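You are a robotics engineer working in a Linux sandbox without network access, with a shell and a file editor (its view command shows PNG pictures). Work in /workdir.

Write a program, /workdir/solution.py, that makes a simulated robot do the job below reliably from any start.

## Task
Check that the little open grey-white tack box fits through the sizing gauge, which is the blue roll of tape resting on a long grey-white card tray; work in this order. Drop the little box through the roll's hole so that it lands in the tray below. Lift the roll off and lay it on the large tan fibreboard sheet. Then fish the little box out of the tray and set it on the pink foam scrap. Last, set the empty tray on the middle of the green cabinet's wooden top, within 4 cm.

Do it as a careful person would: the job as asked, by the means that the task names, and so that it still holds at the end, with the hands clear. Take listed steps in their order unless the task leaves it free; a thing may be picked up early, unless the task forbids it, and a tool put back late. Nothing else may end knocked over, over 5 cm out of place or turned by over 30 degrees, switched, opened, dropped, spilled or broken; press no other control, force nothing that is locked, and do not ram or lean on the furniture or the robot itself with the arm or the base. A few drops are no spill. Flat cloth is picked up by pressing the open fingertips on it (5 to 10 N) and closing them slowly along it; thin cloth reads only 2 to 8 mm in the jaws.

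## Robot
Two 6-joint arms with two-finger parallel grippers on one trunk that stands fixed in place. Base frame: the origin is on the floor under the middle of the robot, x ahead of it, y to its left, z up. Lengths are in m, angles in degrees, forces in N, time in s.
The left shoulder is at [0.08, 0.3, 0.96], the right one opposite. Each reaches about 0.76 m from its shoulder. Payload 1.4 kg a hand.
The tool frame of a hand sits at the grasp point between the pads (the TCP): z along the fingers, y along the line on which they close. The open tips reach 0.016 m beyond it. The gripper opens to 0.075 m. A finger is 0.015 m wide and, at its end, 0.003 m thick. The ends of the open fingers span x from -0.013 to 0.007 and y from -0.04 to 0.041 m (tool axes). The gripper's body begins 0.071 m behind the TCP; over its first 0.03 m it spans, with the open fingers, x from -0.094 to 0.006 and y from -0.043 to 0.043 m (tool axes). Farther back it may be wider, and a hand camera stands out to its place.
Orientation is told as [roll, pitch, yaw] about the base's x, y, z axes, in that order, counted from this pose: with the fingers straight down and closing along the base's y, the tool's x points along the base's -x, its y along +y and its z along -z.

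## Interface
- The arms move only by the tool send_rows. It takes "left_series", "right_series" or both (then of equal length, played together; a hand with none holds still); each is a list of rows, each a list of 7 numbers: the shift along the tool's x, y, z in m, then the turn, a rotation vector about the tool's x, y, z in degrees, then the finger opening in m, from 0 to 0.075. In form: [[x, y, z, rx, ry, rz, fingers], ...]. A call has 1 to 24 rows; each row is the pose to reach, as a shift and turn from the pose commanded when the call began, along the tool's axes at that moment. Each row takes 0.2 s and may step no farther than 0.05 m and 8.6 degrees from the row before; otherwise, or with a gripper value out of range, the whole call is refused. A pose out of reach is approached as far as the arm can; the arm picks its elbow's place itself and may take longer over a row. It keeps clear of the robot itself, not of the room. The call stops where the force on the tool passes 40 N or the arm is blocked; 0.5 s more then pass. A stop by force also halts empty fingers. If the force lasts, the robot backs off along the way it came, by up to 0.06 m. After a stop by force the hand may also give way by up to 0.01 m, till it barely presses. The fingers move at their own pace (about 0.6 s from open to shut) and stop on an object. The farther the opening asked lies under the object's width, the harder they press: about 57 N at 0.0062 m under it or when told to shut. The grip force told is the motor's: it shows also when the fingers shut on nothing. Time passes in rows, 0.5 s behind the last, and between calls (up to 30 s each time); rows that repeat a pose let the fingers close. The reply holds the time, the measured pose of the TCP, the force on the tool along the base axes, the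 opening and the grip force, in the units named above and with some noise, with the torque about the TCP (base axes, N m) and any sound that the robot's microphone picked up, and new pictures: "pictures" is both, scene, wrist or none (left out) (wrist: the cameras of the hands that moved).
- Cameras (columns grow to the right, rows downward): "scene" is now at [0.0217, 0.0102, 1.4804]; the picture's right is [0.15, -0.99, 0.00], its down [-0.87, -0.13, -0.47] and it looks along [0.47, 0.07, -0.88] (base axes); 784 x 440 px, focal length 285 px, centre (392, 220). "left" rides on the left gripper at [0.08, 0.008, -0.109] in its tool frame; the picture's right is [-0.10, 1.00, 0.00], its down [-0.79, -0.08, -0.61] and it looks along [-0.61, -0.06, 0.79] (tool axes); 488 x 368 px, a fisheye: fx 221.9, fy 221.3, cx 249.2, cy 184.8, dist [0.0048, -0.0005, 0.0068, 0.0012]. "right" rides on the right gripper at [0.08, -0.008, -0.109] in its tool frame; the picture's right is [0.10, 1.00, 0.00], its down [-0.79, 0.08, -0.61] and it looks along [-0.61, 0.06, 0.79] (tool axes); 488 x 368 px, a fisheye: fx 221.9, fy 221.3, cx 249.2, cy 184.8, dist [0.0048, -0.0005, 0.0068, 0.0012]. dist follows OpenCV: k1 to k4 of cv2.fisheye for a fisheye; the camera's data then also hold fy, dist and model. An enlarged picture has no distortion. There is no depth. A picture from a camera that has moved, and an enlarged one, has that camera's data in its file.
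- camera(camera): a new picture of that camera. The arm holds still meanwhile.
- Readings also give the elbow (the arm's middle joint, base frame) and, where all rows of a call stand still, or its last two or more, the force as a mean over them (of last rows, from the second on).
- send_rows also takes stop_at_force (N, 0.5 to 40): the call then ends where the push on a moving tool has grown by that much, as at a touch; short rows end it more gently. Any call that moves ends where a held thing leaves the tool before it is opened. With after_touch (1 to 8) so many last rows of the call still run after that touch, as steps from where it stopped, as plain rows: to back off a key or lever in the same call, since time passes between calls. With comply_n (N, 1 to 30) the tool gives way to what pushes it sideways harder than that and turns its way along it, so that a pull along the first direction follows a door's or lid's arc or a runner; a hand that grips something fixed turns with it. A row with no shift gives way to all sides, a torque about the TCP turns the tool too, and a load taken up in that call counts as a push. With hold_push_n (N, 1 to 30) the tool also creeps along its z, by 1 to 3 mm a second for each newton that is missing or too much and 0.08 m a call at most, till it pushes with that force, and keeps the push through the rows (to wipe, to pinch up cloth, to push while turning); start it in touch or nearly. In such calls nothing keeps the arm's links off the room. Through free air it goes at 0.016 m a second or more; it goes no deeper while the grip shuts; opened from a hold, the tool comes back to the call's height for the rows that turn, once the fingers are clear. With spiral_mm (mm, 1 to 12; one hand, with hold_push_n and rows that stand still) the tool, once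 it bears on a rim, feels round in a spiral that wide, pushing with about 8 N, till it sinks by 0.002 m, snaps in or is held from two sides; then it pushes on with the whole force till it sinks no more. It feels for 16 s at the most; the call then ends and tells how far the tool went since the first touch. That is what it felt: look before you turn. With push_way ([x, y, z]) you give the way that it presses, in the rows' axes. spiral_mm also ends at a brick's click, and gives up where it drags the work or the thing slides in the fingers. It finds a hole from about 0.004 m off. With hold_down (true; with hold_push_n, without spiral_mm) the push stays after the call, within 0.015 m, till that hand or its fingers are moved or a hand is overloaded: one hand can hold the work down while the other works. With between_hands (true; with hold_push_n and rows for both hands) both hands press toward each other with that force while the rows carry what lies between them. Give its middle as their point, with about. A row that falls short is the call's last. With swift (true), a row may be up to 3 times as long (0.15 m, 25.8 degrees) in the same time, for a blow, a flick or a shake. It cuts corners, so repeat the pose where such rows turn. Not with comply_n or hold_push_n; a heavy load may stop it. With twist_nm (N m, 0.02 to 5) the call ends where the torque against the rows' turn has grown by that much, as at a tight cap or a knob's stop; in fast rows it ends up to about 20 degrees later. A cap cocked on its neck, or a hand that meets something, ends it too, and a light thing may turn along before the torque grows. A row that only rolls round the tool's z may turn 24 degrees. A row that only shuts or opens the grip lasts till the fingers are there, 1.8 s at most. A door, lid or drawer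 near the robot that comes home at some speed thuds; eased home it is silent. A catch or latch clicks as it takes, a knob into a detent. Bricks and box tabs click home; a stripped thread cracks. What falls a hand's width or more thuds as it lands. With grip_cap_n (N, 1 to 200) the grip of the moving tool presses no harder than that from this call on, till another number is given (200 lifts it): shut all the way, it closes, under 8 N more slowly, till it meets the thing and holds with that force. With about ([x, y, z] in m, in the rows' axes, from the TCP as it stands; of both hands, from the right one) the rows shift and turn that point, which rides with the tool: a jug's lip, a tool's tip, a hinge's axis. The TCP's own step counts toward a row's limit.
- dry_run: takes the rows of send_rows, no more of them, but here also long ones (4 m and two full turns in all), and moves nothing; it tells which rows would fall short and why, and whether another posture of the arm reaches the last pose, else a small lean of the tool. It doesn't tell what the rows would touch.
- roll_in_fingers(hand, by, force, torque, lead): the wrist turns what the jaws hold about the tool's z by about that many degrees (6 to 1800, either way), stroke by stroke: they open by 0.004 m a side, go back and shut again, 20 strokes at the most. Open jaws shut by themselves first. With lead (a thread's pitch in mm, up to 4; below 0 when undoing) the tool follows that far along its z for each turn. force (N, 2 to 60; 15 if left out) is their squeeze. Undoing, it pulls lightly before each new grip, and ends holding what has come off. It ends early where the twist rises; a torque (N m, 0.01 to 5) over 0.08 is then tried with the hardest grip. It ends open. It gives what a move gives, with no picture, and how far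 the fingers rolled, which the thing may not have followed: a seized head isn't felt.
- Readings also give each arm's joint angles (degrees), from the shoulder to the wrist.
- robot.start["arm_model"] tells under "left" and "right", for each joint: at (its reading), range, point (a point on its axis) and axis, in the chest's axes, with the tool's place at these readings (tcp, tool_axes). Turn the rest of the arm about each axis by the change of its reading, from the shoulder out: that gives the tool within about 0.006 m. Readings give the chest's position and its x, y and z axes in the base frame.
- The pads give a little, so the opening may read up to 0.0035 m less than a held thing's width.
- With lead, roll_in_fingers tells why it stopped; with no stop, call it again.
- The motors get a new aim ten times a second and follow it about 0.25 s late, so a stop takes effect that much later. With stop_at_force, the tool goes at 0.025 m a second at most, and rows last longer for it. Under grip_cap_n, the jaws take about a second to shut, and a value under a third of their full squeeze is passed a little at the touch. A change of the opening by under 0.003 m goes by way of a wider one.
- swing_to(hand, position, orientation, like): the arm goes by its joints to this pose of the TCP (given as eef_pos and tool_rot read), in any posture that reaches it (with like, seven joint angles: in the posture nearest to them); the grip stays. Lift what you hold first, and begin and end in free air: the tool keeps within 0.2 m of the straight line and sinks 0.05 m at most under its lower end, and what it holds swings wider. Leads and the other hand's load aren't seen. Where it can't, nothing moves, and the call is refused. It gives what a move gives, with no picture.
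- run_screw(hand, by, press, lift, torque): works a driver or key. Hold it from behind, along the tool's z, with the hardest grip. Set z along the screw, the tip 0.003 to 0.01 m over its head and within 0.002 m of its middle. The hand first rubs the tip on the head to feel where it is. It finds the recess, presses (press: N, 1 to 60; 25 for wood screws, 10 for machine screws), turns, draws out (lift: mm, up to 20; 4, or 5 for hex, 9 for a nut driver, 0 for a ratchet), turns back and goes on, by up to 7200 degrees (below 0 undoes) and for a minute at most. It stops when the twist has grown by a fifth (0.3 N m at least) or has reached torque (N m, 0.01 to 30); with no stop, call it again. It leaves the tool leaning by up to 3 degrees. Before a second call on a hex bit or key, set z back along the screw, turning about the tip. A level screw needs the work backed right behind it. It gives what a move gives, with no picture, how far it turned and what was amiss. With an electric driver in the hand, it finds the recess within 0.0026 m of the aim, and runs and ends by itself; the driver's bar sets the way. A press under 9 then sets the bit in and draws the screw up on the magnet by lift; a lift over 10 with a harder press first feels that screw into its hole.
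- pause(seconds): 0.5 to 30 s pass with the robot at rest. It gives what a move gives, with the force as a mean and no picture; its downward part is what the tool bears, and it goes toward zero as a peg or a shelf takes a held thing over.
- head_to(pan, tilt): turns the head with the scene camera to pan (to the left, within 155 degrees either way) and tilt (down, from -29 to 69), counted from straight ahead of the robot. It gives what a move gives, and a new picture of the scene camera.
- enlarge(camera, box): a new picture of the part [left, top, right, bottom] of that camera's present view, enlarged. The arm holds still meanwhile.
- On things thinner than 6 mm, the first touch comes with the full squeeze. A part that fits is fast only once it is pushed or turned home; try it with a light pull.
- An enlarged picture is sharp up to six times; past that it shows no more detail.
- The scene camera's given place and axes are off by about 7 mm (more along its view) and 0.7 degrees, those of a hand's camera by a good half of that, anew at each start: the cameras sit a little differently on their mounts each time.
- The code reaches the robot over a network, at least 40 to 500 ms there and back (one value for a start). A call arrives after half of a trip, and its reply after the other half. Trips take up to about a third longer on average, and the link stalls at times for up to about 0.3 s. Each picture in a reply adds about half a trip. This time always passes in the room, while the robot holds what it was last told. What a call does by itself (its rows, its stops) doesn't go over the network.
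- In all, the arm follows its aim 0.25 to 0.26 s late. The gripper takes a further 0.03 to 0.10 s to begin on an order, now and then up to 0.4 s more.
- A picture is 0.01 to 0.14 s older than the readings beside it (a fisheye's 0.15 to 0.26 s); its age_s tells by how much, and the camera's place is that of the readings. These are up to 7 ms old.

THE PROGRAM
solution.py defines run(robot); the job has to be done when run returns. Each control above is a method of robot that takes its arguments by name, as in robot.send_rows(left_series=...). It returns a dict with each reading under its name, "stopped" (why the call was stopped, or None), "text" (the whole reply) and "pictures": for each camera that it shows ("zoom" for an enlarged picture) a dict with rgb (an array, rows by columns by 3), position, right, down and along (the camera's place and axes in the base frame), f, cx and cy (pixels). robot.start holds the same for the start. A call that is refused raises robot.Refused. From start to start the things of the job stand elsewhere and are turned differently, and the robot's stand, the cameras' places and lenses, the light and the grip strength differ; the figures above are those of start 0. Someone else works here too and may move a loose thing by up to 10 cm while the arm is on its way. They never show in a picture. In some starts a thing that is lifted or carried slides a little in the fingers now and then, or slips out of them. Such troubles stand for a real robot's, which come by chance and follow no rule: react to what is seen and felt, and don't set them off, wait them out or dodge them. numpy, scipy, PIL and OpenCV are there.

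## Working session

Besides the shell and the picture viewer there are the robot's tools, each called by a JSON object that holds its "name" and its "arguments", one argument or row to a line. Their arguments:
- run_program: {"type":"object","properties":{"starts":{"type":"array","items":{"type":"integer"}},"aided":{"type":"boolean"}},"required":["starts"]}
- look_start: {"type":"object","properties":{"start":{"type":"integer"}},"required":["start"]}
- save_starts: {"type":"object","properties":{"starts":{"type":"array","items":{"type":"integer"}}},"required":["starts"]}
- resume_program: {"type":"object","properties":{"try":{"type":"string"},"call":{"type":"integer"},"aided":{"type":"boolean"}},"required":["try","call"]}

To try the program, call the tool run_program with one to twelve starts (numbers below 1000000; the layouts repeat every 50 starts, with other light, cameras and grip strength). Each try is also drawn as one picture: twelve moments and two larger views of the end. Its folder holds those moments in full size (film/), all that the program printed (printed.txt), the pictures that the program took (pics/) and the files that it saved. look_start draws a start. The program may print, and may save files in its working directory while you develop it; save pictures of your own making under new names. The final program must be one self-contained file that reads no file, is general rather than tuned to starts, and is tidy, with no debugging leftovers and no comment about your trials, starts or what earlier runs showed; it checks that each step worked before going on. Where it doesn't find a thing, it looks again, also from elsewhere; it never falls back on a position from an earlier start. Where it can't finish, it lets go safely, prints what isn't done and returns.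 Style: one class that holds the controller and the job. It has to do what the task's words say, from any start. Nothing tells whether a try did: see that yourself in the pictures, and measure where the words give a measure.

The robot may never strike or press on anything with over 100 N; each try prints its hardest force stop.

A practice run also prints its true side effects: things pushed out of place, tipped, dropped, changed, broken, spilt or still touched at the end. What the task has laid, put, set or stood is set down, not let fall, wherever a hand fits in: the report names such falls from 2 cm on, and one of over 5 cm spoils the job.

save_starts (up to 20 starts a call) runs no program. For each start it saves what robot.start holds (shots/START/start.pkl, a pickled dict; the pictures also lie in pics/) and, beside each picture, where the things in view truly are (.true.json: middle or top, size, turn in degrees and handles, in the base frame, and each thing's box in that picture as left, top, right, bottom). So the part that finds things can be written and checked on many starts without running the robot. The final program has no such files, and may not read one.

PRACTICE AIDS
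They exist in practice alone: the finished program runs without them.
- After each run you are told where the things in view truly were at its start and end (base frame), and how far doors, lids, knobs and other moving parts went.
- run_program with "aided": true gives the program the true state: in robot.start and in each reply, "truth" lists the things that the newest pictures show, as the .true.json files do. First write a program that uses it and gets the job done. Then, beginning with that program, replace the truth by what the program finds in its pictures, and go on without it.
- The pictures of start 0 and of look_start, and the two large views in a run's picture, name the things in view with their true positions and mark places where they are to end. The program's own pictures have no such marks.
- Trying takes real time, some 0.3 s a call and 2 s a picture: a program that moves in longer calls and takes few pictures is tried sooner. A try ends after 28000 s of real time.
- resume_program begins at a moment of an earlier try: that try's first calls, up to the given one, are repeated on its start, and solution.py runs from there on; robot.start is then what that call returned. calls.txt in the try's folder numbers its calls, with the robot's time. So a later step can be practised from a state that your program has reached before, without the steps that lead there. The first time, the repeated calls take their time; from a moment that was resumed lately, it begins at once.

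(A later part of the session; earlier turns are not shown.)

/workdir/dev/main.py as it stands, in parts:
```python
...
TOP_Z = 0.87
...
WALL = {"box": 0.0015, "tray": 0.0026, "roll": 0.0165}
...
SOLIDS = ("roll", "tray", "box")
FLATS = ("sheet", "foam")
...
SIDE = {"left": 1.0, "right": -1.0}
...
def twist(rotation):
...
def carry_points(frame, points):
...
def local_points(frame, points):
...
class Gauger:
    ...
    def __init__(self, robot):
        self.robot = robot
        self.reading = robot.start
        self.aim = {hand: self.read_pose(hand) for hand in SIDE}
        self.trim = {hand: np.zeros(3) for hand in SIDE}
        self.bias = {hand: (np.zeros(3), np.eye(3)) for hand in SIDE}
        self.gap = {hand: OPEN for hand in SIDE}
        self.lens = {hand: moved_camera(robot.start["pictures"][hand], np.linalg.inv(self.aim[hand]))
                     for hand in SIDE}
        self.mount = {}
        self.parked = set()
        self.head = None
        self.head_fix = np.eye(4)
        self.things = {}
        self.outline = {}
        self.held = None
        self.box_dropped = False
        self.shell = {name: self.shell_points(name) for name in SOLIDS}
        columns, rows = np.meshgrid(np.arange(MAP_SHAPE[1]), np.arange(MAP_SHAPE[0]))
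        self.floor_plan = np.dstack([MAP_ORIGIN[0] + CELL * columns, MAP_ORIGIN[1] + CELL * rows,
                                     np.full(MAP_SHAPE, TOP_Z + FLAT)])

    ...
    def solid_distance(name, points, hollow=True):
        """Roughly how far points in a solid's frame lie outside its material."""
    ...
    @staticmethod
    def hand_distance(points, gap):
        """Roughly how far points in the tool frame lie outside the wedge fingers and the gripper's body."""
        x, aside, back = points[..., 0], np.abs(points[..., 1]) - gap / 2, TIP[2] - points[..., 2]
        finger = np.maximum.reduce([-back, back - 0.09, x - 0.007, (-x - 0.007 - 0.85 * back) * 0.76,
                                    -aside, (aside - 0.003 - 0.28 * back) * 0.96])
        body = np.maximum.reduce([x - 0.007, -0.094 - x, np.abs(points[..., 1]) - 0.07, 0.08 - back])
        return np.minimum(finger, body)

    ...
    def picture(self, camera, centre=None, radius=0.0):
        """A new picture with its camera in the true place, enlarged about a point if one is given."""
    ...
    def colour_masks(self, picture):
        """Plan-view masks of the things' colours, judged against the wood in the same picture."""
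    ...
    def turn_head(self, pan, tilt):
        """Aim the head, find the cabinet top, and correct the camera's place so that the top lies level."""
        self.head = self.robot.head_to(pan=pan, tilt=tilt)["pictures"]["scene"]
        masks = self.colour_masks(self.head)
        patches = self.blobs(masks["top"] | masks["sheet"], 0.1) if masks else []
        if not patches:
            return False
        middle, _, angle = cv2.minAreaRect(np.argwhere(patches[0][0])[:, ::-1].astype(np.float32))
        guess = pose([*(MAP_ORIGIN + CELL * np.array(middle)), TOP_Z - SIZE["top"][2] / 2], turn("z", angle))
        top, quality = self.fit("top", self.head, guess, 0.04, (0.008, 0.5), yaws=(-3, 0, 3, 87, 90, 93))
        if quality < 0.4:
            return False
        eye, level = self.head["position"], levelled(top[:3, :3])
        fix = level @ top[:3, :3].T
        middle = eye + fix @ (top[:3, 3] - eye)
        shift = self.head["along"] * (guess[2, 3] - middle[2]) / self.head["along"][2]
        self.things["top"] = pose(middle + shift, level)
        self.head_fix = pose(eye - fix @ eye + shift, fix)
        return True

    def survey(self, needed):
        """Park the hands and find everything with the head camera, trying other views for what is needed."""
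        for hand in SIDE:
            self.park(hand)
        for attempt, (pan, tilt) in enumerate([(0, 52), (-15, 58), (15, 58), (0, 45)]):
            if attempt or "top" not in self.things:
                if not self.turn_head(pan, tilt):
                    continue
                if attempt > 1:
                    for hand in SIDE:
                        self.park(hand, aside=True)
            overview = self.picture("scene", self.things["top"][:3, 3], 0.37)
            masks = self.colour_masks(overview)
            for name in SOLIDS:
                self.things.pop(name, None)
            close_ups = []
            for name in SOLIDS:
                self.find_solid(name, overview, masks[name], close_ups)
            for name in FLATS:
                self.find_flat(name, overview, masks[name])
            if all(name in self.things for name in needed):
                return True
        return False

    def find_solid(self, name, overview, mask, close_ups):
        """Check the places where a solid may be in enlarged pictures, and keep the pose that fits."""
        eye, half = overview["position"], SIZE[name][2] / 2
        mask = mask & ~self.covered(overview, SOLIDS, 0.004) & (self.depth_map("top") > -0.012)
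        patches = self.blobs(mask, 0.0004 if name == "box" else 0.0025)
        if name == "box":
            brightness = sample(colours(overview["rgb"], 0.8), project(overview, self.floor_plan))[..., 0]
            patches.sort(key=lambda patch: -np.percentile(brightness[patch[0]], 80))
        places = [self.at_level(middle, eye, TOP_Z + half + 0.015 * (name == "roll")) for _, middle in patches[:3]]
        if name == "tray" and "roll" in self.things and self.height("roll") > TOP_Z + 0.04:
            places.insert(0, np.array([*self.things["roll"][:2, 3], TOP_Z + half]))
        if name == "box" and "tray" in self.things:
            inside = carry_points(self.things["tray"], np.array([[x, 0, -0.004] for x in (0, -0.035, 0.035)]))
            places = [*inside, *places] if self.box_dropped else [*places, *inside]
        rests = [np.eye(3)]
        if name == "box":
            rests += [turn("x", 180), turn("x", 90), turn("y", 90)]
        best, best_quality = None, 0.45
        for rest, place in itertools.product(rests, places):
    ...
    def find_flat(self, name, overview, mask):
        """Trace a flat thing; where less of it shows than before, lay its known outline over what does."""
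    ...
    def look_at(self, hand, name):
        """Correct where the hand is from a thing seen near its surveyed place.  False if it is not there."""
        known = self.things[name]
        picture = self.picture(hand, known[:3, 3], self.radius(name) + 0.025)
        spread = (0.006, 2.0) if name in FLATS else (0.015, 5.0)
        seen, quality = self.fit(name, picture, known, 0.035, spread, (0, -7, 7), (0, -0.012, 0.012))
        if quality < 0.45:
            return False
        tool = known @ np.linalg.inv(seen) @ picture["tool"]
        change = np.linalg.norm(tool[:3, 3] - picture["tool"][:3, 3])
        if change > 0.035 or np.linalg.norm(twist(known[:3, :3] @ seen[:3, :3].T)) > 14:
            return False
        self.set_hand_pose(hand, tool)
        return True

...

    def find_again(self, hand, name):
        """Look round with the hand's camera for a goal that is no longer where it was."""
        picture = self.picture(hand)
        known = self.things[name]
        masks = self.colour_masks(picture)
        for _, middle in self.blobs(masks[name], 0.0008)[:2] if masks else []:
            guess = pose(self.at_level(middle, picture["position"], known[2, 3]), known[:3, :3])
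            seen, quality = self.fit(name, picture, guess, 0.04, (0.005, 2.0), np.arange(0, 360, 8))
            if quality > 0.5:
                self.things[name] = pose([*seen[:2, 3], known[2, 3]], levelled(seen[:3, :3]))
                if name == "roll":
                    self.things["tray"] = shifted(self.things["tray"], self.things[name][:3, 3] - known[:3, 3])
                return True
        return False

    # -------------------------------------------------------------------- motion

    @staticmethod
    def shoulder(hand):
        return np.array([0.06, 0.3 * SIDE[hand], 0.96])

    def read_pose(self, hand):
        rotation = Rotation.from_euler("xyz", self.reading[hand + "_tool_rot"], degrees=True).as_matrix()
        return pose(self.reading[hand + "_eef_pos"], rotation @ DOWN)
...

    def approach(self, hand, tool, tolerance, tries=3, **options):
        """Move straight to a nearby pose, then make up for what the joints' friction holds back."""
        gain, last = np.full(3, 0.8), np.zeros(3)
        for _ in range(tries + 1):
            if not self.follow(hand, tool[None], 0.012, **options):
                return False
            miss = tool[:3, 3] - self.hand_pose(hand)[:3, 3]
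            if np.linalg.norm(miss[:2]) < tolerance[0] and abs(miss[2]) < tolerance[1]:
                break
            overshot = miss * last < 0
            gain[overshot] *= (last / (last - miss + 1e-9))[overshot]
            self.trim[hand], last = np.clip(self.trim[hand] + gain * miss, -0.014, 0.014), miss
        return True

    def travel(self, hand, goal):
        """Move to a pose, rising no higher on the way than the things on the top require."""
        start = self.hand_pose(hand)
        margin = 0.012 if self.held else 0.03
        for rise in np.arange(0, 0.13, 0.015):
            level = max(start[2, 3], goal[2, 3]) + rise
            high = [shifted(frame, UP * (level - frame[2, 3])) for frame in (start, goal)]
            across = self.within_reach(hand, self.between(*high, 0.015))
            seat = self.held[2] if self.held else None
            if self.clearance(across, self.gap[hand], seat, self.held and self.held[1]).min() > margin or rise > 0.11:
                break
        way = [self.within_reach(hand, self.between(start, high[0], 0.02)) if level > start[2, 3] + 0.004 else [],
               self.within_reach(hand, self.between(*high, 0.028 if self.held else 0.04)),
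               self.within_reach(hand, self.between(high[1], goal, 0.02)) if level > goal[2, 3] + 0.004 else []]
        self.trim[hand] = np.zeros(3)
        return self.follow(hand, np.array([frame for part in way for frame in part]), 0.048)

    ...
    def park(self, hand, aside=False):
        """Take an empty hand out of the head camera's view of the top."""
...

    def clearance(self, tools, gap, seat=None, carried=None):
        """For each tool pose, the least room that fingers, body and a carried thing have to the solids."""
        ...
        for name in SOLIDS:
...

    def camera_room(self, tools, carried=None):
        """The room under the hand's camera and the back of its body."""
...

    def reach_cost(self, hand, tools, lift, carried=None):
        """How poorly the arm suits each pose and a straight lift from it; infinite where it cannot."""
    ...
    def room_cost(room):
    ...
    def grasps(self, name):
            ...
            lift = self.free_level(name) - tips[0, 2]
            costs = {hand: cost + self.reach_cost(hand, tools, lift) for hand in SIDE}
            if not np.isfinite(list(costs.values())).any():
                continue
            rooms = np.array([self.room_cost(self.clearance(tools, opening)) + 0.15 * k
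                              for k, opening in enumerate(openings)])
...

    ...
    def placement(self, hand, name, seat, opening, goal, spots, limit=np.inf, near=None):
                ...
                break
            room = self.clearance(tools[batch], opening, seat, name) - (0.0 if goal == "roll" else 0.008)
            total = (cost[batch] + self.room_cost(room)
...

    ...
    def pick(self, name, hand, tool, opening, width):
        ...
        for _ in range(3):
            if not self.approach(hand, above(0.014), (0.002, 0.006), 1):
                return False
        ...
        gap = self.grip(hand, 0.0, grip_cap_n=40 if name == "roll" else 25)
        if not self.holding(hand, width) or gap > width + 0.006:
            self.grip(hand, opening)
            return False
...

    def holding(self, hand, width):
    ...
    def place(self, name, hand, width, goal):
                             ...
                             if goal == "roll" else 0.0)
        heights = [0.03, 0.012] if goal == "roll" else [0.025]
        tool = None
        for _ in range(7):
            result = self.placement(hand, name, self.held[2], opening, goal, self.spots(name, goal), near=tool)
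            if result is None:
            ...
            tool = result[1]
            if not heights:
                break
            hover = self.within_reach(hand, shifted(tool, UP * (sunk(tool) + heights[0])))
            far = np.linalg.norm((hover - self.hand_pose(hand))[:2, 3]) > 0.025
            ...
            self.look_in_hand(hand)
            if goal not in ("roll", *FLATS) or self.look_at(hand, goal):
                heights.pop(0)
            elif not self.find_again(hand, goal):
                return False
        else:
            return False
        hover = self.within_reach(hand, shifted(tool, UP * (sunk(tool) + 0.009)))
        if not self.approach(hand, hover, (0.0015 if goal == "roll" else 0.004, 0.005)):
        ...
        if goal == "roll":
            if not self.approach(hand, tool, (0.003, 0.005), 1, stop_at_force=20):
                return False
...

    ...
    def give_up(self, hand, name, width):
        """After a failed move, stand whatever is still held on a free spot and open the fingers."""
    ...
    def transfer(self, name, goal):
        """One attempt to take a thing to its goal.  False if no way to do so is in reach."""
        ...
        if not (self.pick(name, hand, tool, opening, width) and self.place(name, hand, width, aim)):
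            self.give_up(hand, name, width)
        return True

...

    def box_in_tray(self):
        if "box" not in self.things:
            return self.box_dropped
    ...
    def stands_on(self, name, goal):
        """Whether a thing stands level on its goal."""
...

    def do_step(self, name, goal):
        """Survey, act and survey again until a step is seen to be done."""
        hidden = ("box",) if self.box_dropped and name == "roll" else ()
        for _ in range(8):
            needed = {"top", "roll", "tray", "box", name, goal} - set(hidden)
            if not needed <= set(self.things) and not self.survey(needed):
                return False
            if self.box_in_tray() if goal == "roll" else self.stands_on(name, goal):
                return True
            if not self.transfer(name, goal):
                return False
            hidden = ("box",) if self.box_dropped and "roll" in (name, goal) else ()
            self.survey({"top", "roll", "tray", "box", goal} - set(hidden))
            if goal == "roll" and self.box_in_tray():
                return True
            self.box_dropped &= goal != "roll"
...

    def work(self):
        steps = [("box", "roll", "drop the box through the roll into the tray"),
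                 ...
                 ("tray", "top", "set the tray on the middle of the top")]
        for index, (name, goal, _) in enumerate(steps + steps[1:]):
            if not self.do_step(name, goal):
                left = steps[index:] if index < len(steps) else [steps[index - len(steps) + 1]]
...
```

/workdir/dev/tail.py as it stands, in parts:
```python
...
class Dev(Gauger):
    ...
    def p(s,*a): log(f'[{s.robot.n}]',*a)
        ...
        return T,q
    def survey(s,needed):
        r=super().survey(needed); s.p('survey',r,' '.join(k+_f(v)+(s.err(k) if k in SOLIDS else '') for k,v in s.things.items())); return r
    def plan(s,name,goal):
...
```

View /workdir/dev/a.png

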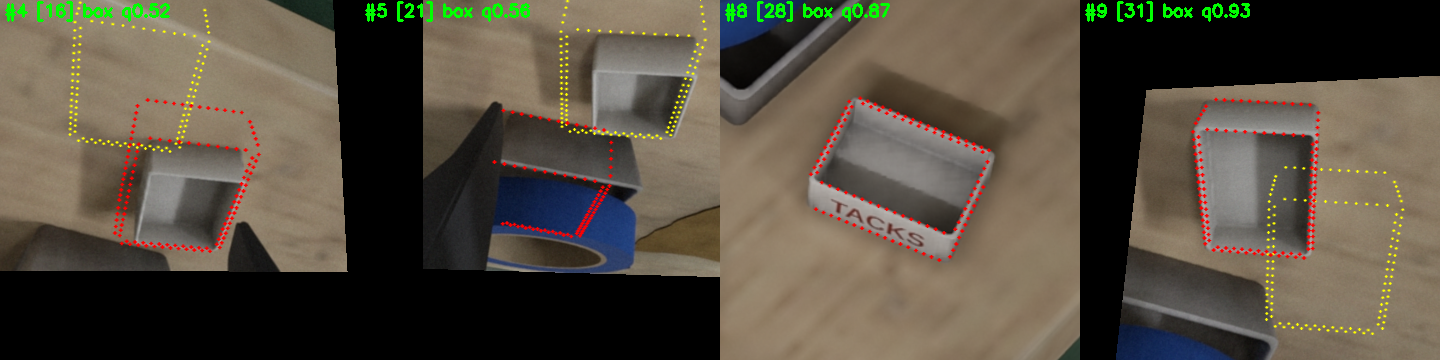

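```bash
cd /workdir/dev; cp main.py main_v2.py; python - <<'EOF'
s=open('main.py').read()
def rep(a,b,n=1):
    global s
    assert s.count(a)==n,(s.count(a),a)
    s=s.replace(a,b)
def cut(a,b,new=''):
    global s
    i=s.index(a);j=s.index(b,i);s=s[:i]+new+s[j:]
rep('''    def hand_distance(points, gap):
        """Roughly how far points in the tool frame lie outside the wedge fingers and the gripper's body."""
''','''    def hand_distance(points, gap, hollow=True):
        """Roughly how far points in the tool frame lie outside the hand; unless hollow, its jaws count as filled."""
''')
rep('''                                    -aside, (aside - 0.003 - 0.28 * back) * 0.96])''',
'''                                    (aside - 0.003 - 0.28 * back) * 0.96])
        if hollow:
            finger = np.maximum(finger, -aside)''')
cut('    def clearance(self','    def camera_room','''    def clearance(self, tools, gap, own=None, seat=None):
        """For each tool pose, the least room that the hand and what it carries have to the solids.

        Only the hand's own thing may come between the fingers.  With a seat, it is carried there.
        """
        carried = None if seat is None else own
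        room = np.full(len(tools), 0.05)
        for name in SOLIDS:
            if name in self.things and name != carried:
                points = carry_points(self.things[name], self.shell[name])
                points = points[points[:, 2] > self.things[name][2, 3]]
                room = np.minimum(room, self.hand_distance(local_points(tools, points), gap, name == own).min(-1))
                if carried:
                    inside = local_points(tools @ seat, points)
                    room = np.minimum(room, self.solid_distance(carried, inside, hollow=False).min(-1))
        return np.minimum(room, self.camera_room(tools, carried))

''')
rep('''            seat = self.held[2] if self.held else None
            if self.clearance(across, self.gap[hand], seat, self.held and self.held[1]).min() > margin or rise > 0.11:
''','''            if self.clearance(across, self.gap[hand], *(self.held or ())[1:]).min() > margin:
''')
rep('self.room_cost(self.clearance(tools, opening))','self.room_cost(self.clearance(tools, opening, name))')
rep('self.clearance(tools[batch], opening, seat, name)','self.clearance(tools[batch], opening, name, seat)')
rep('''            costs = {hand: cost + self.reach_cost(hand, tools, lift) for hand in SIDE}
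''','''            for missed in self.missed:
                alike = np.linalg.norm(twist(rotations @ missed[:3, :3].T), axis=1) < 20
                cost = cost + 1.5 * (alike & (np.linalg.norm((tools - missed)[:, :3, 3], axis=1) < 0.012))
            costs = {hand: cost + self.reach_cost(hand, tools, lift) for hand in SIDE}
''')
rep('''        self.box_dropped = False
''','''        self.missed = []
        self.box_dropped = False
''')
rep('''        if quality < 0.45:
            return False
        tool = known''','''        if quality < (0.45 if name in FLATS or len(self.missed) > 1 else 0.6):
            return False
        tool = known''')
cut('    def find_again(self','    # -------------------------------------------------------------------- motion')
rep('''            if goal not in ("roll", *FLATS) or self.look_at(hand, goal):
                heights.pop(0)
            elif not self.find_again(hand, goal):
                return False
        else:
            return False
''','''            if goal in ("roll", *FLATS) and not self.look_at(hand, goal) and (goal == "roll" or not self.missed):
                return False
''')
rep('''        heights = [0.03, 0.012] if goal == "roll" else [0.025]
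        tool = None
        for _ in range(7):
''','''        tool = None
        for height in (0.03, 0.012, None) if goal == "roll" else (0.025, None):
''')
rep('''            if not heights:
                break
''','''            if height is None:
                break
''')
rep('sunk(tool) + heights[0]','sunk(tool) + height')
rep('''        if not self.holding(hand, width) or gap > width + 0.006:
''','''        too_thick = gap > width + (0.006 if name == "roll" else 0.002 if width == WALL[name] else 0.0)
        if too_thick or not self.holding(hand, width):
''')
rep('''            self.give_up(hand, name, width)
''','''            self.missed.append(tool)
            self.give_up(hand, name, width)
''')
cut('    def survey(self','    def find_solid','''    def survey(self):
        """Park the hands and find everything with the head camera, trying other views for what does not show."""
        for hand in SIDE:
            self.park(hand)
        for name in SOLIDS + FLATS:
            self.things.pop(name, None)
        for attempt, (pan, tilt) in enumerate([(0, 52), (-15, 58), (15, 58), (0, 45)]):
            if attempt > 1:
                for hand in SIDE:
                    self.park(hand, aside=True)
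            if (attempt or "top" not in self.things) and not self.turn_head(pan, tilt):
                continue
            overview = self.picture("scene", self.things["top"][:3, 3], 0.37)
            masks, close_ups = self.colour_masks(overview), []
            for name in SOLIDS + FLATS:
                if name in SOLIDS and name not in self.things:
                    self.find_solid(name, overview, masks[name], close_ups)
                elif name not in self.things:
                    self.find_flat(name, overview, masks[name])
            missing = set(SOLIDS + FLATS) - set(self.things)
            if not missing or missing == {"box"} and self.box_dropped and self.roll_on_tray():
                return

''')
rep('''        self.things.pop(name, None)
        if not patches:
''','''        if not patches:
''')
rep('''        if name == "tray" and "roll" in self.things and self.height("roll") > TOP_Z + 0.04:
''','''        if name == "tray" and self.roll_on_tray():
''')
rep('''    def box_in_tray(self):
''','''    def roll_on_tray(self):
        return "roll" in self.things and self.height("roll") > TOP_Z + 0.04

    def box_in_tray(self):
''')
cut('    def do_step(self','    def work(self','''    def do_step(self, name, goal):
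        """Act and survey again until a step is seen to be done."""
        self.missed = []
        for tries_left in range(8, -1, -1):
            if not {"top", "tray", goal} <= set(self.things):
                return False
            if self.box_in_tray() if goal == "roll" else name in self.things and self.stands_on(name, goal):
                return True
            if not (tries_left and name in self.things and self.transfer(name, goal)):
                return False
            self.survey()
            if goal == "roll":
                self.box_dropped = "box" not in self.things or "tray" in self.things and self.box_in_tray()

''')
rep('''        for index, (name, goal, _) in enumerate(steps + steps[1:]):
''','''        self.survey()
        for index, (name, goal, _) in enumerate(steps + steps[1:]):
''')
rep('self.approach(hand, above(0.014), (0.002, 0.006), 1)','self.approach(hand, above(0.014), (0.004, 0.01), 1)')
rep('''            if not self.approach(hand, tool, (0.003, 0.005), 1, stop_at_force=20):''','''            if not self.approach(hand, tool, (0.003, 0.005), 2, stop_at_force=20):''')
open('main.py','w').write(s)
t=open('tail.py').read()
t=t.replace("""    def survey(s,needed):
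        r=super().survey(needed); s.p('survey',r,""","""    def survey(s):
        n=s.robot.n;r=super().survey(); s.p('survey',len(s.things)==6 or 'False',s.robot.n-n,""")
i=t.index('    def find_again');j=t.index('    def approach');t=t[:i]+t[j:]
open('tail.py','w').write(t)
EOF
./mk; cd ..; python -c "import solution"; rm -f log.txt; grep -n "def approach" -A14 dev/main.py
```

```text
782:    def approach(self, hand, tool, tolerance, tries=3, **options):
783-        """Move straight to a nearby pose, then make up for what the joints' friction holds back."""
784-        gain, last = np.full(3, 0.8), np.zeros(3)
785-        for _ in range(tries + 1):
786-            if not self.follow(hand, tool[None], 0.012, **options):
787-                return False
788-            miss = tool[:3, 3] - self.hand_pose(hand)[:3, 3]
789-            if np.linalg.norm(miss[:2]) < tolerance[0] and abs(miss[2]) < tolerance[1]:
790-                break
791-            overshot = miss * last < 0
792-            gain[overshot] *= (last / (last - miss + 1e-9))[overshot]
793-            self.trim[hand], last = np.clip(self.trim[hand] + gain * miss, -0.014, 0.014), miss
794-        return True
795-
796-    def travel(self, hand, goal):
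```

{"name": "run_program", "arguments": {
  "starts": [55,65,66,67,68,69,70,72,73,74,76,77],
  "aided": true
}}

```text
start 55: the program ran to its end; ended at 205 s after 176 calls; force stops 0; side effects: none; picture: runs/011_start55/film.png
truly, at the start (base frame, m): small tack box middle [0.412, -0.14, 0.878], turned -118.0 degrees; white card tray middle [0.501, -0.006, 0.885], turned -135.0 degrees; masking tape middle [0.501, -0.006, 0.912], turned -135.0 degrees; tan fibreboard sheet middle [0.423, 0.179, 0.871], turned 33.0 degrees; pink foam offcut middle [0.56, -0.188, 0.871], turned -43.0 degrees; green cabinet worktop top [0.607, 0.041, 0.87], turned -45.0 degrees; top green cabinet drawer middle [0.56, -0.006, 0.744], slid to 0.0 (shut 0.0, open 0.445); second green cabinet drawer middle [0.56, -0.006, 0.609], slid to 0.0 (shut 0.0, open 0.445)
truly, at the end (base frame, m): small tack box middle [0.569, -0.19, 0.88], turned -179.0 degrees; white card tray middle [0.608, 0.05, 0.885], turned -170.0 degrees; masking tape middle [0.422, 0.171, 0.884], turned 166.0 degrees; tan fibreboard sheet middle [0.423, 0.179, 0.871], turned 32.0 degrees; pink foam offcut middle [0.561, -0.188, 0.871], turned -42.0 degrees; green cabinet worktop top [0.607, 0.041, 0.87], turned -45.0 degrees
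truly, parts that move: top green cabinet drawer slides from 0 (shut) to 445 (open) mm: 0 at the start, 0 to 0 on the way, 0 at the end; second green cabinet drawer slides from 0 (shut) to 445 (open) mm: 0 at the start, 0 to 0 on the way, 0 at the end; third green cabinet drawer slides from 0 (shut) to 445 (open) mm: 0 at the start, 0 to 0 on the way, 0 at the end
Done: the box passed the gauge, and roll, box and tray are in their places.

start 65: the program ran to its end; ended at 204 s after 192 calls; force stops 0; side effects: none; picture: runs/011_start65/film.png
truly, at the start (base frame, m): small tack box middle [0.379, 0.068, 0.878], turned -21.0 degrees; white card tray middle [0.569, 0.067, 0.885], turned -135.0 degrees; masking tape middle [0.569, 0.067, 0.912], turned -135.0 degrees; tan fibreboard sheet middle [0.498, 0.231, 0.871], turned -131.0 degrees; pink foam offcut middle [0.634, -0.174, 0.871], turned -76.0 degrees; green cabinet worktop top [0.677, 0.112, 0.87], turned -45.0 degrees; top green cabinet drawer middle [0.631, 0.065, 0.744], slid to 0.0 (shut 0.0, open 0.445); second green cabinet drawer middle [0.631, 0.065, 0.609], slid to 0.0 (shut 0.0, open 0.445)
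truly, at the end (base frame, m): small tack box middle [0.635, -0.179, 0.88], turned 40.0 degrees; white card tray middle [0.674, 0.117, 0.885], turned -170.0 degrees; masking tape middle [0.494, 0.246, 0.884], turned -79.0 degrees; tan fibreboard sheet middle [0.498, 0.231, 0.871], turned -131.0 degrees; pink foam offcut middle [0.634, -0.174, 0.871], turned -76.0 degrees; green cabinet worktop top [0.677, 0.112, 0.87], turned -45.0 degrees
truly, parts that move: top green cabinet drawer slides from 0 (shut) to 445 (open) mm: 0 at the start, 0 to 0 on the way, 0 at the end; second green cabinet drawer slides from 0 (shut) to 445 (open) mm: 0 at the start, 0 to 0 on the way, 0 at the end; third green cabinet drawer slides from 0 (shut) to 445 (open) mm: 0 at the start, 0 to 0 on the way, 0 at the end
Done: the box passed the gauge, and roll, box and tray are in their places.

start 66: the program ran to its end; ended at 218 s after 177 calls; force stops 0; side effects: none; picture: runs/011_start66/film.png
truly, at the start (base frame, m): small tack box middle [0.324, -0.129, 0.878], turned 113.0 degrees; white card tray middle [0.508, -0.129, 0.885], turned -135.0 degrees; masking tape middle [0.508, -0.129, 0.912], turned -135.0 degrees; tan fibreboard sheet middle [0.454, 0.034, 0.871], turned 45.0 degrees; pink foam offcut middle [0.591, -0.341, 0.871], turned 104.0 degrees; green cabinet worktop top [0.607, -0.03, 0.87], turned -45.0 degrees; top green cabinet drawer middle [0.56, -0.076, 0.744], slid to 0.0 (shut 0.0, open 0.445); second green cabinet drawer middle [0.56, -0.076, 0.609], slid to 0.0 (shut 0.0, open 0.445); packet of tacks middle [0.79, -0.129, 0.873], turned -135.0 degrees
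truly, at the end (base frame, m): small tack box middle [0.585, -0.342, 0.88], turned 119.0 degrees; white card tray middle [0.605, -0.025, 0.885], turned 148.0 degrees; masking tape middle [0.454, 0.021, 0.884], turned -100.0 degrees; tan fibreboard sheet middle [0.454, 0.034, 0.871], turned 45.0 degrees; pink foam offcut middle [0.592, -0.342, 0.871], turned 104.0 degrees; green cabinet worktop top [0.607, -0.03, 0.87], turned -45.0 degrees; top green cabinet drawer middle [0.56, -0.076, 0.744], slid to 0.0 (shut 0.0, open 0.445)
truly, parts that move: top green cabinet drawer slides from 0 (shut) to 445 (open) mm: 0 at the start, 0 to 0 on the way, 0 at the end; second green cabinet drawer slides from 0 (shut) to 445 (open) mm: 0 at the start, 0 to 0 on the way, 0 at the end; third green cabinet drawer slides from 0 (shut) to 445 (open) mm: 0 at the start, 0 to 0 on the way, 0 at the end
Done: the box passed the gauge, and roll, box and tray are in their places.

start 67: the program ran to its end; ended at 279 s after 234 calls; force stops 0; side effects: none; picture: runs/011_start67/film.png
truly, at the start (base frame, m): small tack box middle [0.537, -0.175, 0.878], turned 86.0 degrees; white card tray middle [0.585, -0.052, 0.885], turned -135.0 degrees; masking tape middle [0.585, -0.052, 0.912], turned -135.0 degrees; tan fibreboard sheet middle [0.522, 0.143, 0.871], turned 137.0 degrees; pink foam offcut middle [0.706, -0.125, 0.871], turned -59.0 degrees; green cabinet worktop top [0.642, 0.006, 0.87], turned -45.0 degrees; top green cabinet drawer middle [0.595, -0.041, 0.744], slid to 0.0 (shut 0.0, open 0.445); second green cabinet drawer middle [0.595, -0.041, 0.609], slid to 0.0 (shut 0.0, open 0.445)
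truly, at the end (base frame, m): small tack box middle [0.709, -0.129, 0.88], turned 11.0 degrees; white card tray middle [0.646, 0.01, 0.885], turned -120.0 degrees; masking tape middle [0.534, 0.145, 0.884], turned -85.0 degrees; tan fibreboard sheet middle [0.522, 0.143, 0.871], turned 137.0 degrees; pink foam offcut middle [0.708, -0.124, 0.871], turned -59.0 degrees; green cabinet worktop top [0.642, 0.006, 0.87], turned -45.0 degrees
truly, parts that move: top green cabinet drawer slides from 0 (shut) to 445 (open) mm: 0 at the start, 0 to 0 on the way, 0 at the end; second green cabinet drawer slides from 0 (shut) to 445 (open) mm: 0 at the start, 0 to 0 on the way, 0 at the end; third green cabinet drawer slides from 0 (shut) to 445 (open) mm: 0 at the start, 0 to 0 on the way, 0 at the end
GIVE UP 85 ('left', 'roll')
Done: the box passed the gauge, and roll, box and tray are in their places.

start 68: the program ran to its end; ended at 197 s after 179 calls; force stops 0; side effects: none; picture: runs/011_start68/film.png
truly, at the start (base frame, m): small tack box middle [0.453, -0.175, 0.878], turned 123.0 degrees; white card tray middle [0.558, -0.063, 0.885], turned -135.0 degrees; masking tape middle [0.558, -0.063, 0.912], turned -135.0 degrees; tan fibreboard sheet middle [0.377, 0.117, 0.871], turned 35.0 degrees; pink foam offcut middle [0.622, -0.233, 0.871], turned -95.0 degrees; green cabinet worktop top [0.607, 0.041, 0.87], turned -45.0 degrees; top green cabinet drawer middle [0.56, -0.006, 0.744], slid to 0.0 (shut 0.0, open 0.445); second green cabinet drawer middle [0.56, -0.006, 0.609], slid to 0.0 (shut 0.0, open 0.445)
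truly, at the end (base frame, m): small tack box middle [0.628, -0.233, 0.88], turned -159.0 degrees; white card tray middle [0.612, 0.047, 0.885], turned 180.0 degrees; masking tape middle [0.379, 0.103, 0.884], turned -84.0 degrees; tan fibreboard sheet middle [0.377, 0.117, 0.871], turned 35.0 degrees; pink foam offcut middle [0.622, -0.233, 0.871], turned -95.0 degrees; green cabinet worktop top [0.607, 0.041, 0.87], turned -45.0 degrees
truly, parts that move: top green cabinet drawer slides from 0 (shut) to 445 (open) mm: 0 at the start, 0 to 0 on the way, 0 at the end; second green cabinet drawer slides from 0 (shut) to 445 (open) mm: 0 at the start, 0 to 0 on the way, 0 at the end; third green cabinet drawer slides from 0 (shut) to 445 (open) mm: 0 at the start, 0 to 0 on the way, 0 at the end
Done: the box passed the gauge, and roll, box and tray are in their places.

start 69: the program ran to its end; ended at 205 s after 179 calls; force stops 0; side effects: none; picture: runs/011_start69/film.png
truly, at the start (base frame, m): small tack box middle [0.473, -0.128, 0.878], turned -162.0 degrees; white card tray middle [0.549, -0.016, 0.885], turned -135.0 degrees; masking tape middle [0.549, -0.016, 0.912], turned -135.0 degrees; tan fibreboard sheet middle [0.38, 0.091, 0.871], turned -115.0 degrees; pink foam offcut middle [0.663, -0.069, 0.871], turned 177.0 degrees; green cabinet worktop top [0.642, 0.076, 0.87], turned -45.0 degrees; top green cabinet drawer middle [0.595, 0.03, 0.744], slid to 0.0 (shut 0.0, open 0.445)
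truly, at the end (base frame, m): small tack box middle [0.66, -0.075, 0.88], turned -161.0 degrees; white card tray middle [0.639, 0.075, 0.885], turned -160.0 degrees; masking tape middle [0.372, 0.101, 0.884], turned -117.0 degrees; tan fibreboard sheet middle [0.38, 0.091, 0.871], turned -115.0 degrees; pink foam offcut middle [0.666, -0.068, 0.871], turned 177.0 degrees; green cabinet worktop top [0.642, 0.076, 0.87], turned -45.0 degrees
truly, parts that move: top green cabinet drawer slides from 0 (shut) to 445 (open) mm: 0 at the start, 0 to 0 on the way, 0 at the end; second green cabinet drawer slides from 0 (shut) to 445 (open) mm: 0 at the start, 0 to 0 on the way, 0 at the end; third green cabinet drawer slides from 0 (shut) to 445 (open) mm: 0 at the start, 0 to 0 on the way, 0 at the end
Done: the box passed the gauge, and roll, box and tray are in their places.

start 70: the program ran to its end; ended at 248 s after 227 calls; force stops 0; side effects: none; picture: runs/011_start70/film.png
truly, at the start (base frame, m): small tack box middle [0.4, -0.007, 0.878], turned 110.0 degrees; white card tray middle [0.538, -0.043, 0.885], turned -135.0 degrees; masking tape middle [0.538, -0.043, 0.912], turned -135.0 degrees; tan fibreboard sheet middle [0.457, 0.126, 0.871], turned 147.0 degrees; pink foam offcut middle [0.675, -0.242, 0.871], turned 84.0 degrees; green cabinet worktop top [0.642, 0.006, 0.87], turned -45.0 degrees; top green cabinet drawer middle [0.595, -0.041, 0.744], slid to 0.0 (shut 0.0, open 0.445); second green cabinet drawer middle [0.595, -0.041, 0.609], slid to 0.0 (shut 0.0, open 0.445)
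truly, at the end (base frame, m): small tack box middle [0.671, -0.241, 0.88], turned 1.0 degrees; white card tray middle [0.647, 0.007, 0.885], turned -179.0 degrees; masking tape middle [0.468, 0.129, 0.884], turned -129.0 degrees; tan fibreboard sheet middle [0.457, 0.126, 0.871], turned 147.0 degrees; pink foam offcut middle [0.678, -0.242, 0.871], turned 84.0 degrees; green cabinet worktop top [0.642, 0.006, 0.87], turned -45.0 degrees
truly, parts that move: top green cabinet drawer slides from 0 (shut) to 445 (open) mm: 0 at the start, 0 to 0 on the way, 0 at the end; second green cabinet drawer slides from 0 (shut) to 445 (open) mm: 0 at the start, 0 to 0 on the way, 0 at the end; third green cabinet drawer slides from 0 (shut) to 445 (open) mm: 0 at the start, 0 to 0 on the way, 0 at the end
Done: the box passed the gauge, and roll, box and tray are in their places.

start 72: the program ran to its end; ended at 234 s after 181 calls; force stops 0; side effects: none; picture: runs/011_start72/film.png
truly, at the start (base frame, m): small tack box middle [0.345, -0.132, 0.878], turned 80.0 degrees; white card tray middle [0.503, -0.133, 0.885], turned -135.0 degrees; masking tape middle [0.503, -0.133, 0.912], turned -135.0 degrees; tan fibreboard sheet middle [0.396, 0.054, 0.871], turned -106.0 degrees; pink foam offcut middle [0.678, -0.295, 0.871], turned -106.0 degrees; green cabinet worktop top [0.607, -0.03, 0.87], turned -45.0 degrees; top green cabinet drawer middle [0.56, -0.076, 0.744], slid to 0.0 (shut 0.0, open 0.445); second green cabinet drawer middle [0.56, -0.076, 0.609], slid to 0.0 (shut 0.0, open 0.445); packet of tacks middle [0.786, -0.133, 0.873], turned -135.0 degrees
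truly, at the end (base frame, m): small tack box middle [0.684, -0.298, 0.88], turned 101.0 degrees; white card tray middle [0.608, -0.032, 0.885], turned -179.0 degrees; masking tape middle [0.388, 0.06, 0.884], turned -135.0 degrees; tan fibreboard sheet middle [0.396, 0.054, 0.871], turned -106.0 degrees; pink foam offcut middle [0.68, -0.295, 0.871], turned -105.0 degrees; green cabinet worktop top [0.607, -0.03, 0.87], turned -45.0 degrees; top green cabinet drawer middle [0.56, -0.076, 0.744], slid to 0.0 (shut 0.0, open 0.445)
truly, parts that move: top green cabinet drawer slides from 0 (shut) to 445 (open) mm: 0 at the start, 0 to 0 on the way, 0 at the end; second green cabinet drawer slides from 0 (shut) to 445 (open) mm: 0 at the start, 0 to 0 on the way, 0 at the end; third green cabinet drawer slides from 0 (shut) to 445 (open) mm: 0 at the start, 0 to 0 on the way, 0 at the end
Done: the box passed the gauge, and roll, box and tray are in their places.

start 73: the program ran to its end; ended at 245 s after 179 calls; force stops 0; side effects: none; picture: runs/011_start73/film.png
truly, at the start (base frame, m): small tack box middle [0.303, -0.099, 0.878], turned -61.0 degrees; white card tray middle [0.549, -0.088, 0.885], turned -135.0 degrees; masking tape middle [0.549, -0.088, 0.912], turned -135.0 degrees; tan fibreboard sheet middle [0.466, 0.139, 0.871], turned 27.0 degrees; pink foam offcut middle [0.653, -0.294, 0.871], turned 15.0 degrees; green cabinet worktop top [0.607, -0.03, 0.87], turned -45.0 degrees; top green cabinet drawer middle [0.56, -0.076, 0.744], slid to 0.0 (shut 0.0, open 0.445); second green cabinet drawer middle [0.56, -0.076, 0.609], slid to 0.0 (shut 0.0, open 0.445)
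truly, at the end (base frame, m): small tack box middle [0.659, -0.289, 0.88], turned -110.0 degrees; white card tray middle [0.61, -0.027, 0.885], turned -110.0 degrees; masking tape middle [0.463, 0.126, 0.884], turned -113.0 degrees; tan fibreboard sheet middle [0.466, 0.139, 0.871], turned 27.0 degrees; pink foam offcut middle [0.655, -0.295, 0.871], turned 15.0 degrees; green cabinet worktop top [0.607, -0.03, 0.87], turned -45.0 degrees; top green cabinet drawer middle [0.56, -0.076, 0.744], slid to 0.0 (shut 0.0, open 0.445)
truly, parts that move: top green cabinet drawer slides from 0 (shut) to 445 (open) mm: 0 at the start, 0 to 0 on the way, 0 at the end; second green cabinet drawer slides from 0 (shut) to 445 (open) mm: 0 at the start, 0 to 0 on the way, 0 at the end; third green cabinet drawer slides from 0 (shut) to 445 (open) mm: 0 at the start, 0 to 0 on the way, 0 at the end
Done: the box passed the gauge, and roll, box and tray are in their places.

start 74: the program ran to its end; ended at 197 s after 188 calls; force stops 0; side effects: none; picture: runs/011_start74/film.png
truly, at the start (base frame, m): small tack box middle [0.398, -0.011, 0.878], turned -157.0 degrees; white card tray middle [0.592, -0.026, 0.885], turned -135.0 degrees; masking tape middle [0.592, -0.026, 0.912], turned -135.0 degrees; tan fibreboard sheet middle [0.502, 0.244, 0.871], turned -119.0 degrees; pink foam offcut middle [0.653, -0.242, 0.871], turned -126.0 degrees; green cabinet worktop top [0.642, 0.076, 0.87], turned -45.0 degrees; top green cabinet drawer middle [0.595, 0.03, 0.744], slid to 0.0 (shut 0.0, open 0.445); second green cabinet drawer middle [0.595, 0.03, 0.609], slid to 0.0 (shut 0.0, open 0.445)
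truly, at the end (base frame, m): small tack box middle [0.653, -0.248, 0.88], turned -179.0 degrees; white card tray middle [0.646, 0.083, 0.885], turned -138.0 degrees; masking tape middle [0.498, 0.256, 0.884], turned -101.0 degrees; tan fibreboard sheet middle [0.502, 0.244, 0.871], turned -119.0 degrees; pink foam offcut middle [0.653, -0.242, 0.871], turned -126.0 degrees; green cabinet worktop top [0.642, 0.076, 0.87], turned -45.0 degrees
truly, parts that move: top green cabinet drawer slides from 0 (shut) to 445 (open) mm: 0 at the start, 0 to 0 on the way, 0 at the end; second green cabinet drawer slides from 0 (shut) to 445 (open) mm: 0 at the start, 0 to 0 on the way, 0 at the end; third green cabinet drawer slides from 0 (shut) to 445 (open) mm: 0 at the start, 0 to 0 on the way, 0 at the end
Done: the box passed the gauge, and roll, box and tray are in their places.

start 76: the program ran to its end; ended at 209 s after 181 calls; force stops 0; side effects: none; picture: runs/011_start76/film.png
truly, at the start (base frame, m): small tack box middle [0.339, -0.045, 0.878], turned 115.0 degrees; white card tray middle [0.557, -0.062, 0.885], turned -135.0 degrees; masking tape middle [0.557, -0.062, 0.912], turned -135.0 degrees; tan fibreboard sheet middle [0.463, 0.183, 0.871], turned 69.0 degrees; pink foam offcut middle [0.634, -0.277, 0.871], turned 27.0 degrees; green cabinet worktop top [0.607, 0.041, 0.87], turned -45.0 degrees; top green cabinet drawer middle [0.56, -0.006, 0.744], slid to 0.0 (shut 0.0, open 0.445); second green cabinet drawer middle [0.56, -0.006, 0.609], slid to 0.0 (shut 0.0, open 0.445)
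truly, at the end (base frame, m): small tack box middle [0.642, -0.272, 0.88], turned 41.0 degrees; white card tray middle [0.606, 0.037, 0.885], turned -138.0 degrees; masking tape middle [0.468, 0.173, 0.884], turned -89.0 degrees; tan fibreboard sheet middle [0.463, 0.183, 0.871], turned 69.0 degrees; pink foam offcut middle [0.635, -0.277, 0.871], turned 27.0 degrees; green cabinet worktop top [0.607, 0.041, 0.87], turned -45.0 degrees
truly, parts that move: top green cabinet drawer slides from 0 (shut) to 445 (open) mm: 0 at the start, 0 to 0 on the way, 0 at the end; second green cabinet drawer slides from 0 (shut) to 445 (open) mm: 0 at the start, 0 to 0 on the way, 0 at the end; third green cabinet drawer slides from 0 (shut) to 445 (open) mm: 0 at the start, 0 to 0 on the way, 0 at the end
Done: the box passed the gauge, and roll, box and tray are in their places.

start 77: the program ran to its end; ended at 193 s after 176 calls; force stops 0; side effects: none; picture: runs/011_start77/film.png
truly, at the start (base frame, m): small tack box middle [0.426, -0.017, 0.878], turned -92.0 degrees; white card tray middle [0.623, -0.057, 0.885], turned -135.0 degrees; masking tape middle [0.623, -0.057, 0.912], turned -135.0 degrees; tan fibreboard sheet middle [0.499, 0.113, 0.871], turned 137.0 degrees; pink foam offcut middle [0.625, -0.224, 0.871], turned -122.0 degrees; green cabinet worktop top [0.677, 0.041, 0.87], turned -45.0 degrees; top green cabinet drawer middle [0.631, -0.006, 0.744], slid to 0.0 (shut 0.0, open 0.445)
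truly, at the end (base frame, m): small tack box middle [0.626, -0.226, 0.88], turned -180.0 degrees; white card tray middle [0.675, 0.046, 0.885], turned -130.0 degrees; masking tape middle [0.508, 0.113, 0.884], turned -117.0 degrees; tan fibreboard sheet middle [0.499, 0.113, 0.871], turned 137.0 degrees; pink foam offcut middle [0.625, -0.224, 0.871], turned -122.0 degrees; green cabinet worktop top [0.677, 0.041, 0.87], turned -45.0 degrees
truly, parts that move: top green cabinet drawer slides from 0 (shut) to 445 (open) mm: 0 at the start, 0 to 0 on the way, 0 at the end; second green cabinet drawer slides from 0 (shut) to 445 (open) mm: 0 at the start, 0 to 0 on the way, 0 at the end; third green cabinet drawer slides from 0 (shut) to 445 (open) mm: 0 at the start, 0 to 0 on the way, 0 at the end
Done: the box passed the gauge, and roll, box and tray are in their places.
```

```bash
cd /workdir; python dev/rep.py 011 170; dev/lg 011_start67 66 100 260
```

```text
011_start55 box>roll:r t26 w36 | roll>sheet:l t26 w16 | box>foam:r t26 w36 | tray>top:l t34 w3
   [58] look roll True q0.78 [-3.7 -12.2 11.6] [-3.3 -6.7 -0.0] bias [-3.1 12.4 -11.6] [-0.7 7.4 0.0] 
   [81] look sheet True q0.91 [-9.5 9.4 -2.7] [0.8 3.8 5.6] bias [7.4 7.0 -6.3] [-1.3 3.6 -5.5]
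   [138] look tray True q0.81 [6.9 -14.0 6.4] [-2.5 -4.3 -0.4] bias [-6.4 14.2 -12.7] [-1.6 8.6 -5.1] 
   [163] appr True (0.573 0.070 0.893 h10 s-12 t34) miss [6.8 -2.3 2.8] calls 4 F [5.4 -2.0 2.7]
011_start65 box>roll:r t46 w36 | roll>sheet:l t34 w16 | box>foam:r t46 w2 | tray>top:l t42 w3
   [17] look box True q0.84 [-13.9 2.9 -10.8] [4.2 1.6 -1.6] bias [6.7 -12.5 10.8] [-3.9 2.2 1.6] 
   [36] look roll True q0.93 [-2.3 -9.5 13.9] [-0.4 -0.1 -0.0] bias [15.2 -5.9 -2.6] [-3.7 2.2 1.4]
011_start66 box>roll:r t18 w36 | roll>sheet:r t22 w16 | box>foam:r t26 w50 | tray>top:r t30 w3
   [17] look box True q0.92 [-23.7 -3.4 -1.3] [0.1 -1.6 -2.1] bias [21.5 -10.5 1.3] [0.9 1.4 2.1] 
   [48] letgo box ERR[-19.9 2.6 -1.8]t4 ([0.506, -0.131, 0.911], [0.901, 0.921], 44.0)
011_start67 box>roll:r t38 w36 | roll>sheet:l t42 w16 | roll>sheet:r t46 w16 | box>foam:r t42 w2 | tray>top:r t42 w3
   [36] appr True (0.574 -0.049 0.964 h45 s-0 t38) miss [1.0 0.2 13.7] calls 4 F [-5.3 -2.3 -1.9]
   [47] letgo box ERR[-11.6 3.9 -0.5]t2 ([0.585, -0.051, 0.912], [0.903, 0.921], 45.0)
   [63] look roll True q0.66 [-23.3 -1.5 14.0] [-3.2 -4.1 -0.0] bias [19.4 12.9 -14.0] [0.8 5.1 0.0] 
   [85] appr False (0.583 -0.001 0.922 h-15 s0 t42) miss [-18.2 11.8 24.8] calls 8 F [-4.0 1.2 -0.1]
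   [85] GIVE UP ('left', 'roll')
   [89] STOP stopped in row 13 (left hand): the arm was blocked; the commanded pose is now the measured one
   [97] survey True 12 roll(0.566 -0.037 0.912 y-0 t0)ERR[-10.2 4.1 0.5]t0 tray(0.574 -0.047 0.885 y45 t0)ERR[-11.0 3.8 0.0]t0 box(0.605 -0.017 0.882 y131 t0)ERR[20.5 32.8 0
   [220] appr True (0.589 0.007 0.896 h60 s-12 t42) miss [3.9 2.3 2.6] calls 2 F [2.1 0.4 3.5]
011_start68 box>roll:r t38 w36 | roll>sheet:r t30 w16 | box>foam:r t30 w2 | tray>top:r t38 w3
011_start69 box>roll:r t38 w36 | roll>sheet:r t34 w16 | box>foam:r t38 w2 | tray>top:l t34 w3
   [50] letgo box ERR[4.0 -0.4 -0.1]t2 ([0.548, -0.016, 0.911], [0.902, 0.92], -136.0)
   [127] letgo box ERR[4.3 2.3 1.2]t10 ([0.659, -0.075, 0.884], [0.872, 0.896], -161.0)
   [143] look tray True q0.84 [5.6 18.3 -14.5] [-1.0 6.9 2.2] bias [7.2 -17.8 14.5] [5.1 -4.8 -2.2] 
011_start70 box>roll:r t34 w36 | roll>sheet:r t34 w16 | box>foam:r t38 w2 | box>foam:r t38 w2 | tray>top:r t38 w3
   [48] letgo box ERR[-2.2 -1.9 0.5]t2 ([0.538, -0.045, 0.909], [0.901, 0.918], 46.0)
   [118] inhand True q0.54 [0.8 0.1 -2.4] [0.3 21.3 -0.3] gap 0.0011 ERR[24.5 20.3 41.5]t0
   [121] inhand False q0.42 [0.0 0.0 0.0] [0.0 -0.0 -0.0] gap 0.0011 ERR[155.4 -180.5 34.0]t0
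   [214] appr True (0.621 -0.033 0.893 h0 s12 t38) miss [2.3 1.0 7.3] calls 4 F [5.2 2.5 3.7]
011_start72 box>roll:r t18 w36 | roll>sheet:r t26 w16 | box>foam:r t38 w50 | tray>top:r t30 w3
   [44] letgo box ERR[-0.4 -6.5 0.9]t3 ([0.505, -0.133, 0.907], [0.898, 0.917], 46.0)
011_start73 box>roll:r t30 w36 | roll>sheet:r t34 w16 | box>foam:r t46 w50 | tray>top:r t34 w3
   [47] letgo box ERR[-4.9 12.1 0.1]t2 ([0.548, -0.089, 0.911], [0.902, 0.92], -137.0)
   [80] STOP stopped in row 2 (right hand): the force on the tool changed by as much as was asked; the commanded pose now lies on the row's line, as far along as the tool go
   [81] appr False (0.473 0.095 0.890 h20 s-1 t34) miss [-0.5 0.1 1.9] calls 2 F [5.2 6.5 1.6]
   [125] appr True (0.648 -0.274 0.887 h-20 s0 t46) miss [4.5 0.4 3.4] calls 4 F [3.2 0.7 2.1]
011_start74 box>roll:r t42 w36 | roll>sheet:l t46 w16 | box>foam:r t42 w2 | tray>top:l t42 w3
   [59] look roll True q0.89 [-15.2 1.7 10.3] [2.5 -4.2 0.0] bias [14.2 5.5 -10.3] [-4.1 2.6 -0.0] 
   [79] look sheet True q0.86 [13.7 8.3 4.1] [-0.5 -0.5 -8.2] bias [1.4 -1.7 -13.9] [-3.4 3.6 8.1]
   [143] survey True 8 roll(0.501 0.257 0.882 y0 t0)ERR[3.1 1.1 -1.5]t0 tray(0.592 -0.016 0.885 y46 t0)ERR[-2.9 0.1 0.0]t0 box(0.649 -0.248 0.878 y0 t0)ERR[-3.6 -0.4 -2.0]t0
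   [188] survey True 8 roll(0.501 0.257 0.882 y-0 t0)ERR[3.1 1.2 -1.5]t0 tray(0.645 0.081 0.885 y41 t0)ERR[-1.5 -1.9 0.0]t0 box(0.649 -0.248 0.878 y-180 t0)ERR[-3.6 -0.4 -2.
011_start76 box>roll:r t38 w36 | roll>sheet:l t42 w16 | box>foam:r t34 w2 | tray>top:l t38 w3
011_start77 box>roll:r t46 w36 | roll>sheet:r t42 w16 | box>foam:r t38 w2 | tray>top:r t46 w3
   [77] inhand True q0.81 [1.8 0.1 6.2] [0.7 -3.8 -0.5] gap 0.0164 ERR[0.7 0.2 2.4]t4
   [157] inhand True q0.77 [17.7 0.2 5.8] [-0.4 20.0 0.4] gap 0.0023 ERR[-4.6 -8.1 -14.5]t0
   [164] STOP stopped in row 2 (right hand): the force on the tool changed by as much as was asked; the commanded pose now lies on the row's line, as far along as the tool g
   [165] appr False (0.618 0.035 0.925 h50 s-12 t50) miss [0.8 0.1 4.8] calls 2 F [3.8 2.1 0.2]
   [166] letgo tray ERR[-4.0 -6.5 -10.4]t2 ([0.675, 0.046, 0.915], [0.897, 0.933], -130.0)
[66]     appr True (0.563 0.011 0.951 h-15 s0 t42) miss [-1.9 -1.9 -0.5] calls 3 F [5.2 -3.5 2.2]
[67]   look roll True q0.84 [-3.8 0.7 -3.8] [-0.7 -0.8 -0.0] bias [23.1 14.0 -10.2] [1.0 6.2 -0.0] 
[77]     appr True (0.557 0.014 0.945 h-15 s0 t42) miss [-0.9 1.7 4.8] calls 10 F [-4.9 2.6 -0.8]
[85]     appr False (0.583 -0.001 0.922 h-15 s0 t42) miss [-18.2 11.8 24.8] calls 8 F [-4.0 1.2 -0.1]
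[85] GIVE UP ('left', 'roll')
[89] STOP stopped in row 13 (left hand): the arm was blocked; the commanded pose is now the measured one
[97] survey True 12 roll(0.566 -0.037 0.912 y-0 t0)ERR[-10.2 4.1 0.5]t0 tray(0.574 -0.047 0.885 y45 t0)ERR[-11.0 3.8 0.0]t0 box(0.605 -0.017 0.882 y131 t0)ERR[20.5 32.8 0.0]t0 sheet(0.522 0.149 0.872 y0 t0) foam(0.704 -0.123 0.872 y0 t0)
[97] plan roll sheet ('right', '(0.550 -0.082 0.921 h-15 s0 t46)', 0.046, 0.0165, 'sheet') 0.2s
[100]   look roll True q0.84 [0.2 -1.0 2.2] [-1.6 1.9 -0.0] bias [8.5 -1.4 4.1] [3.2 -2.5 -2.0] 
```

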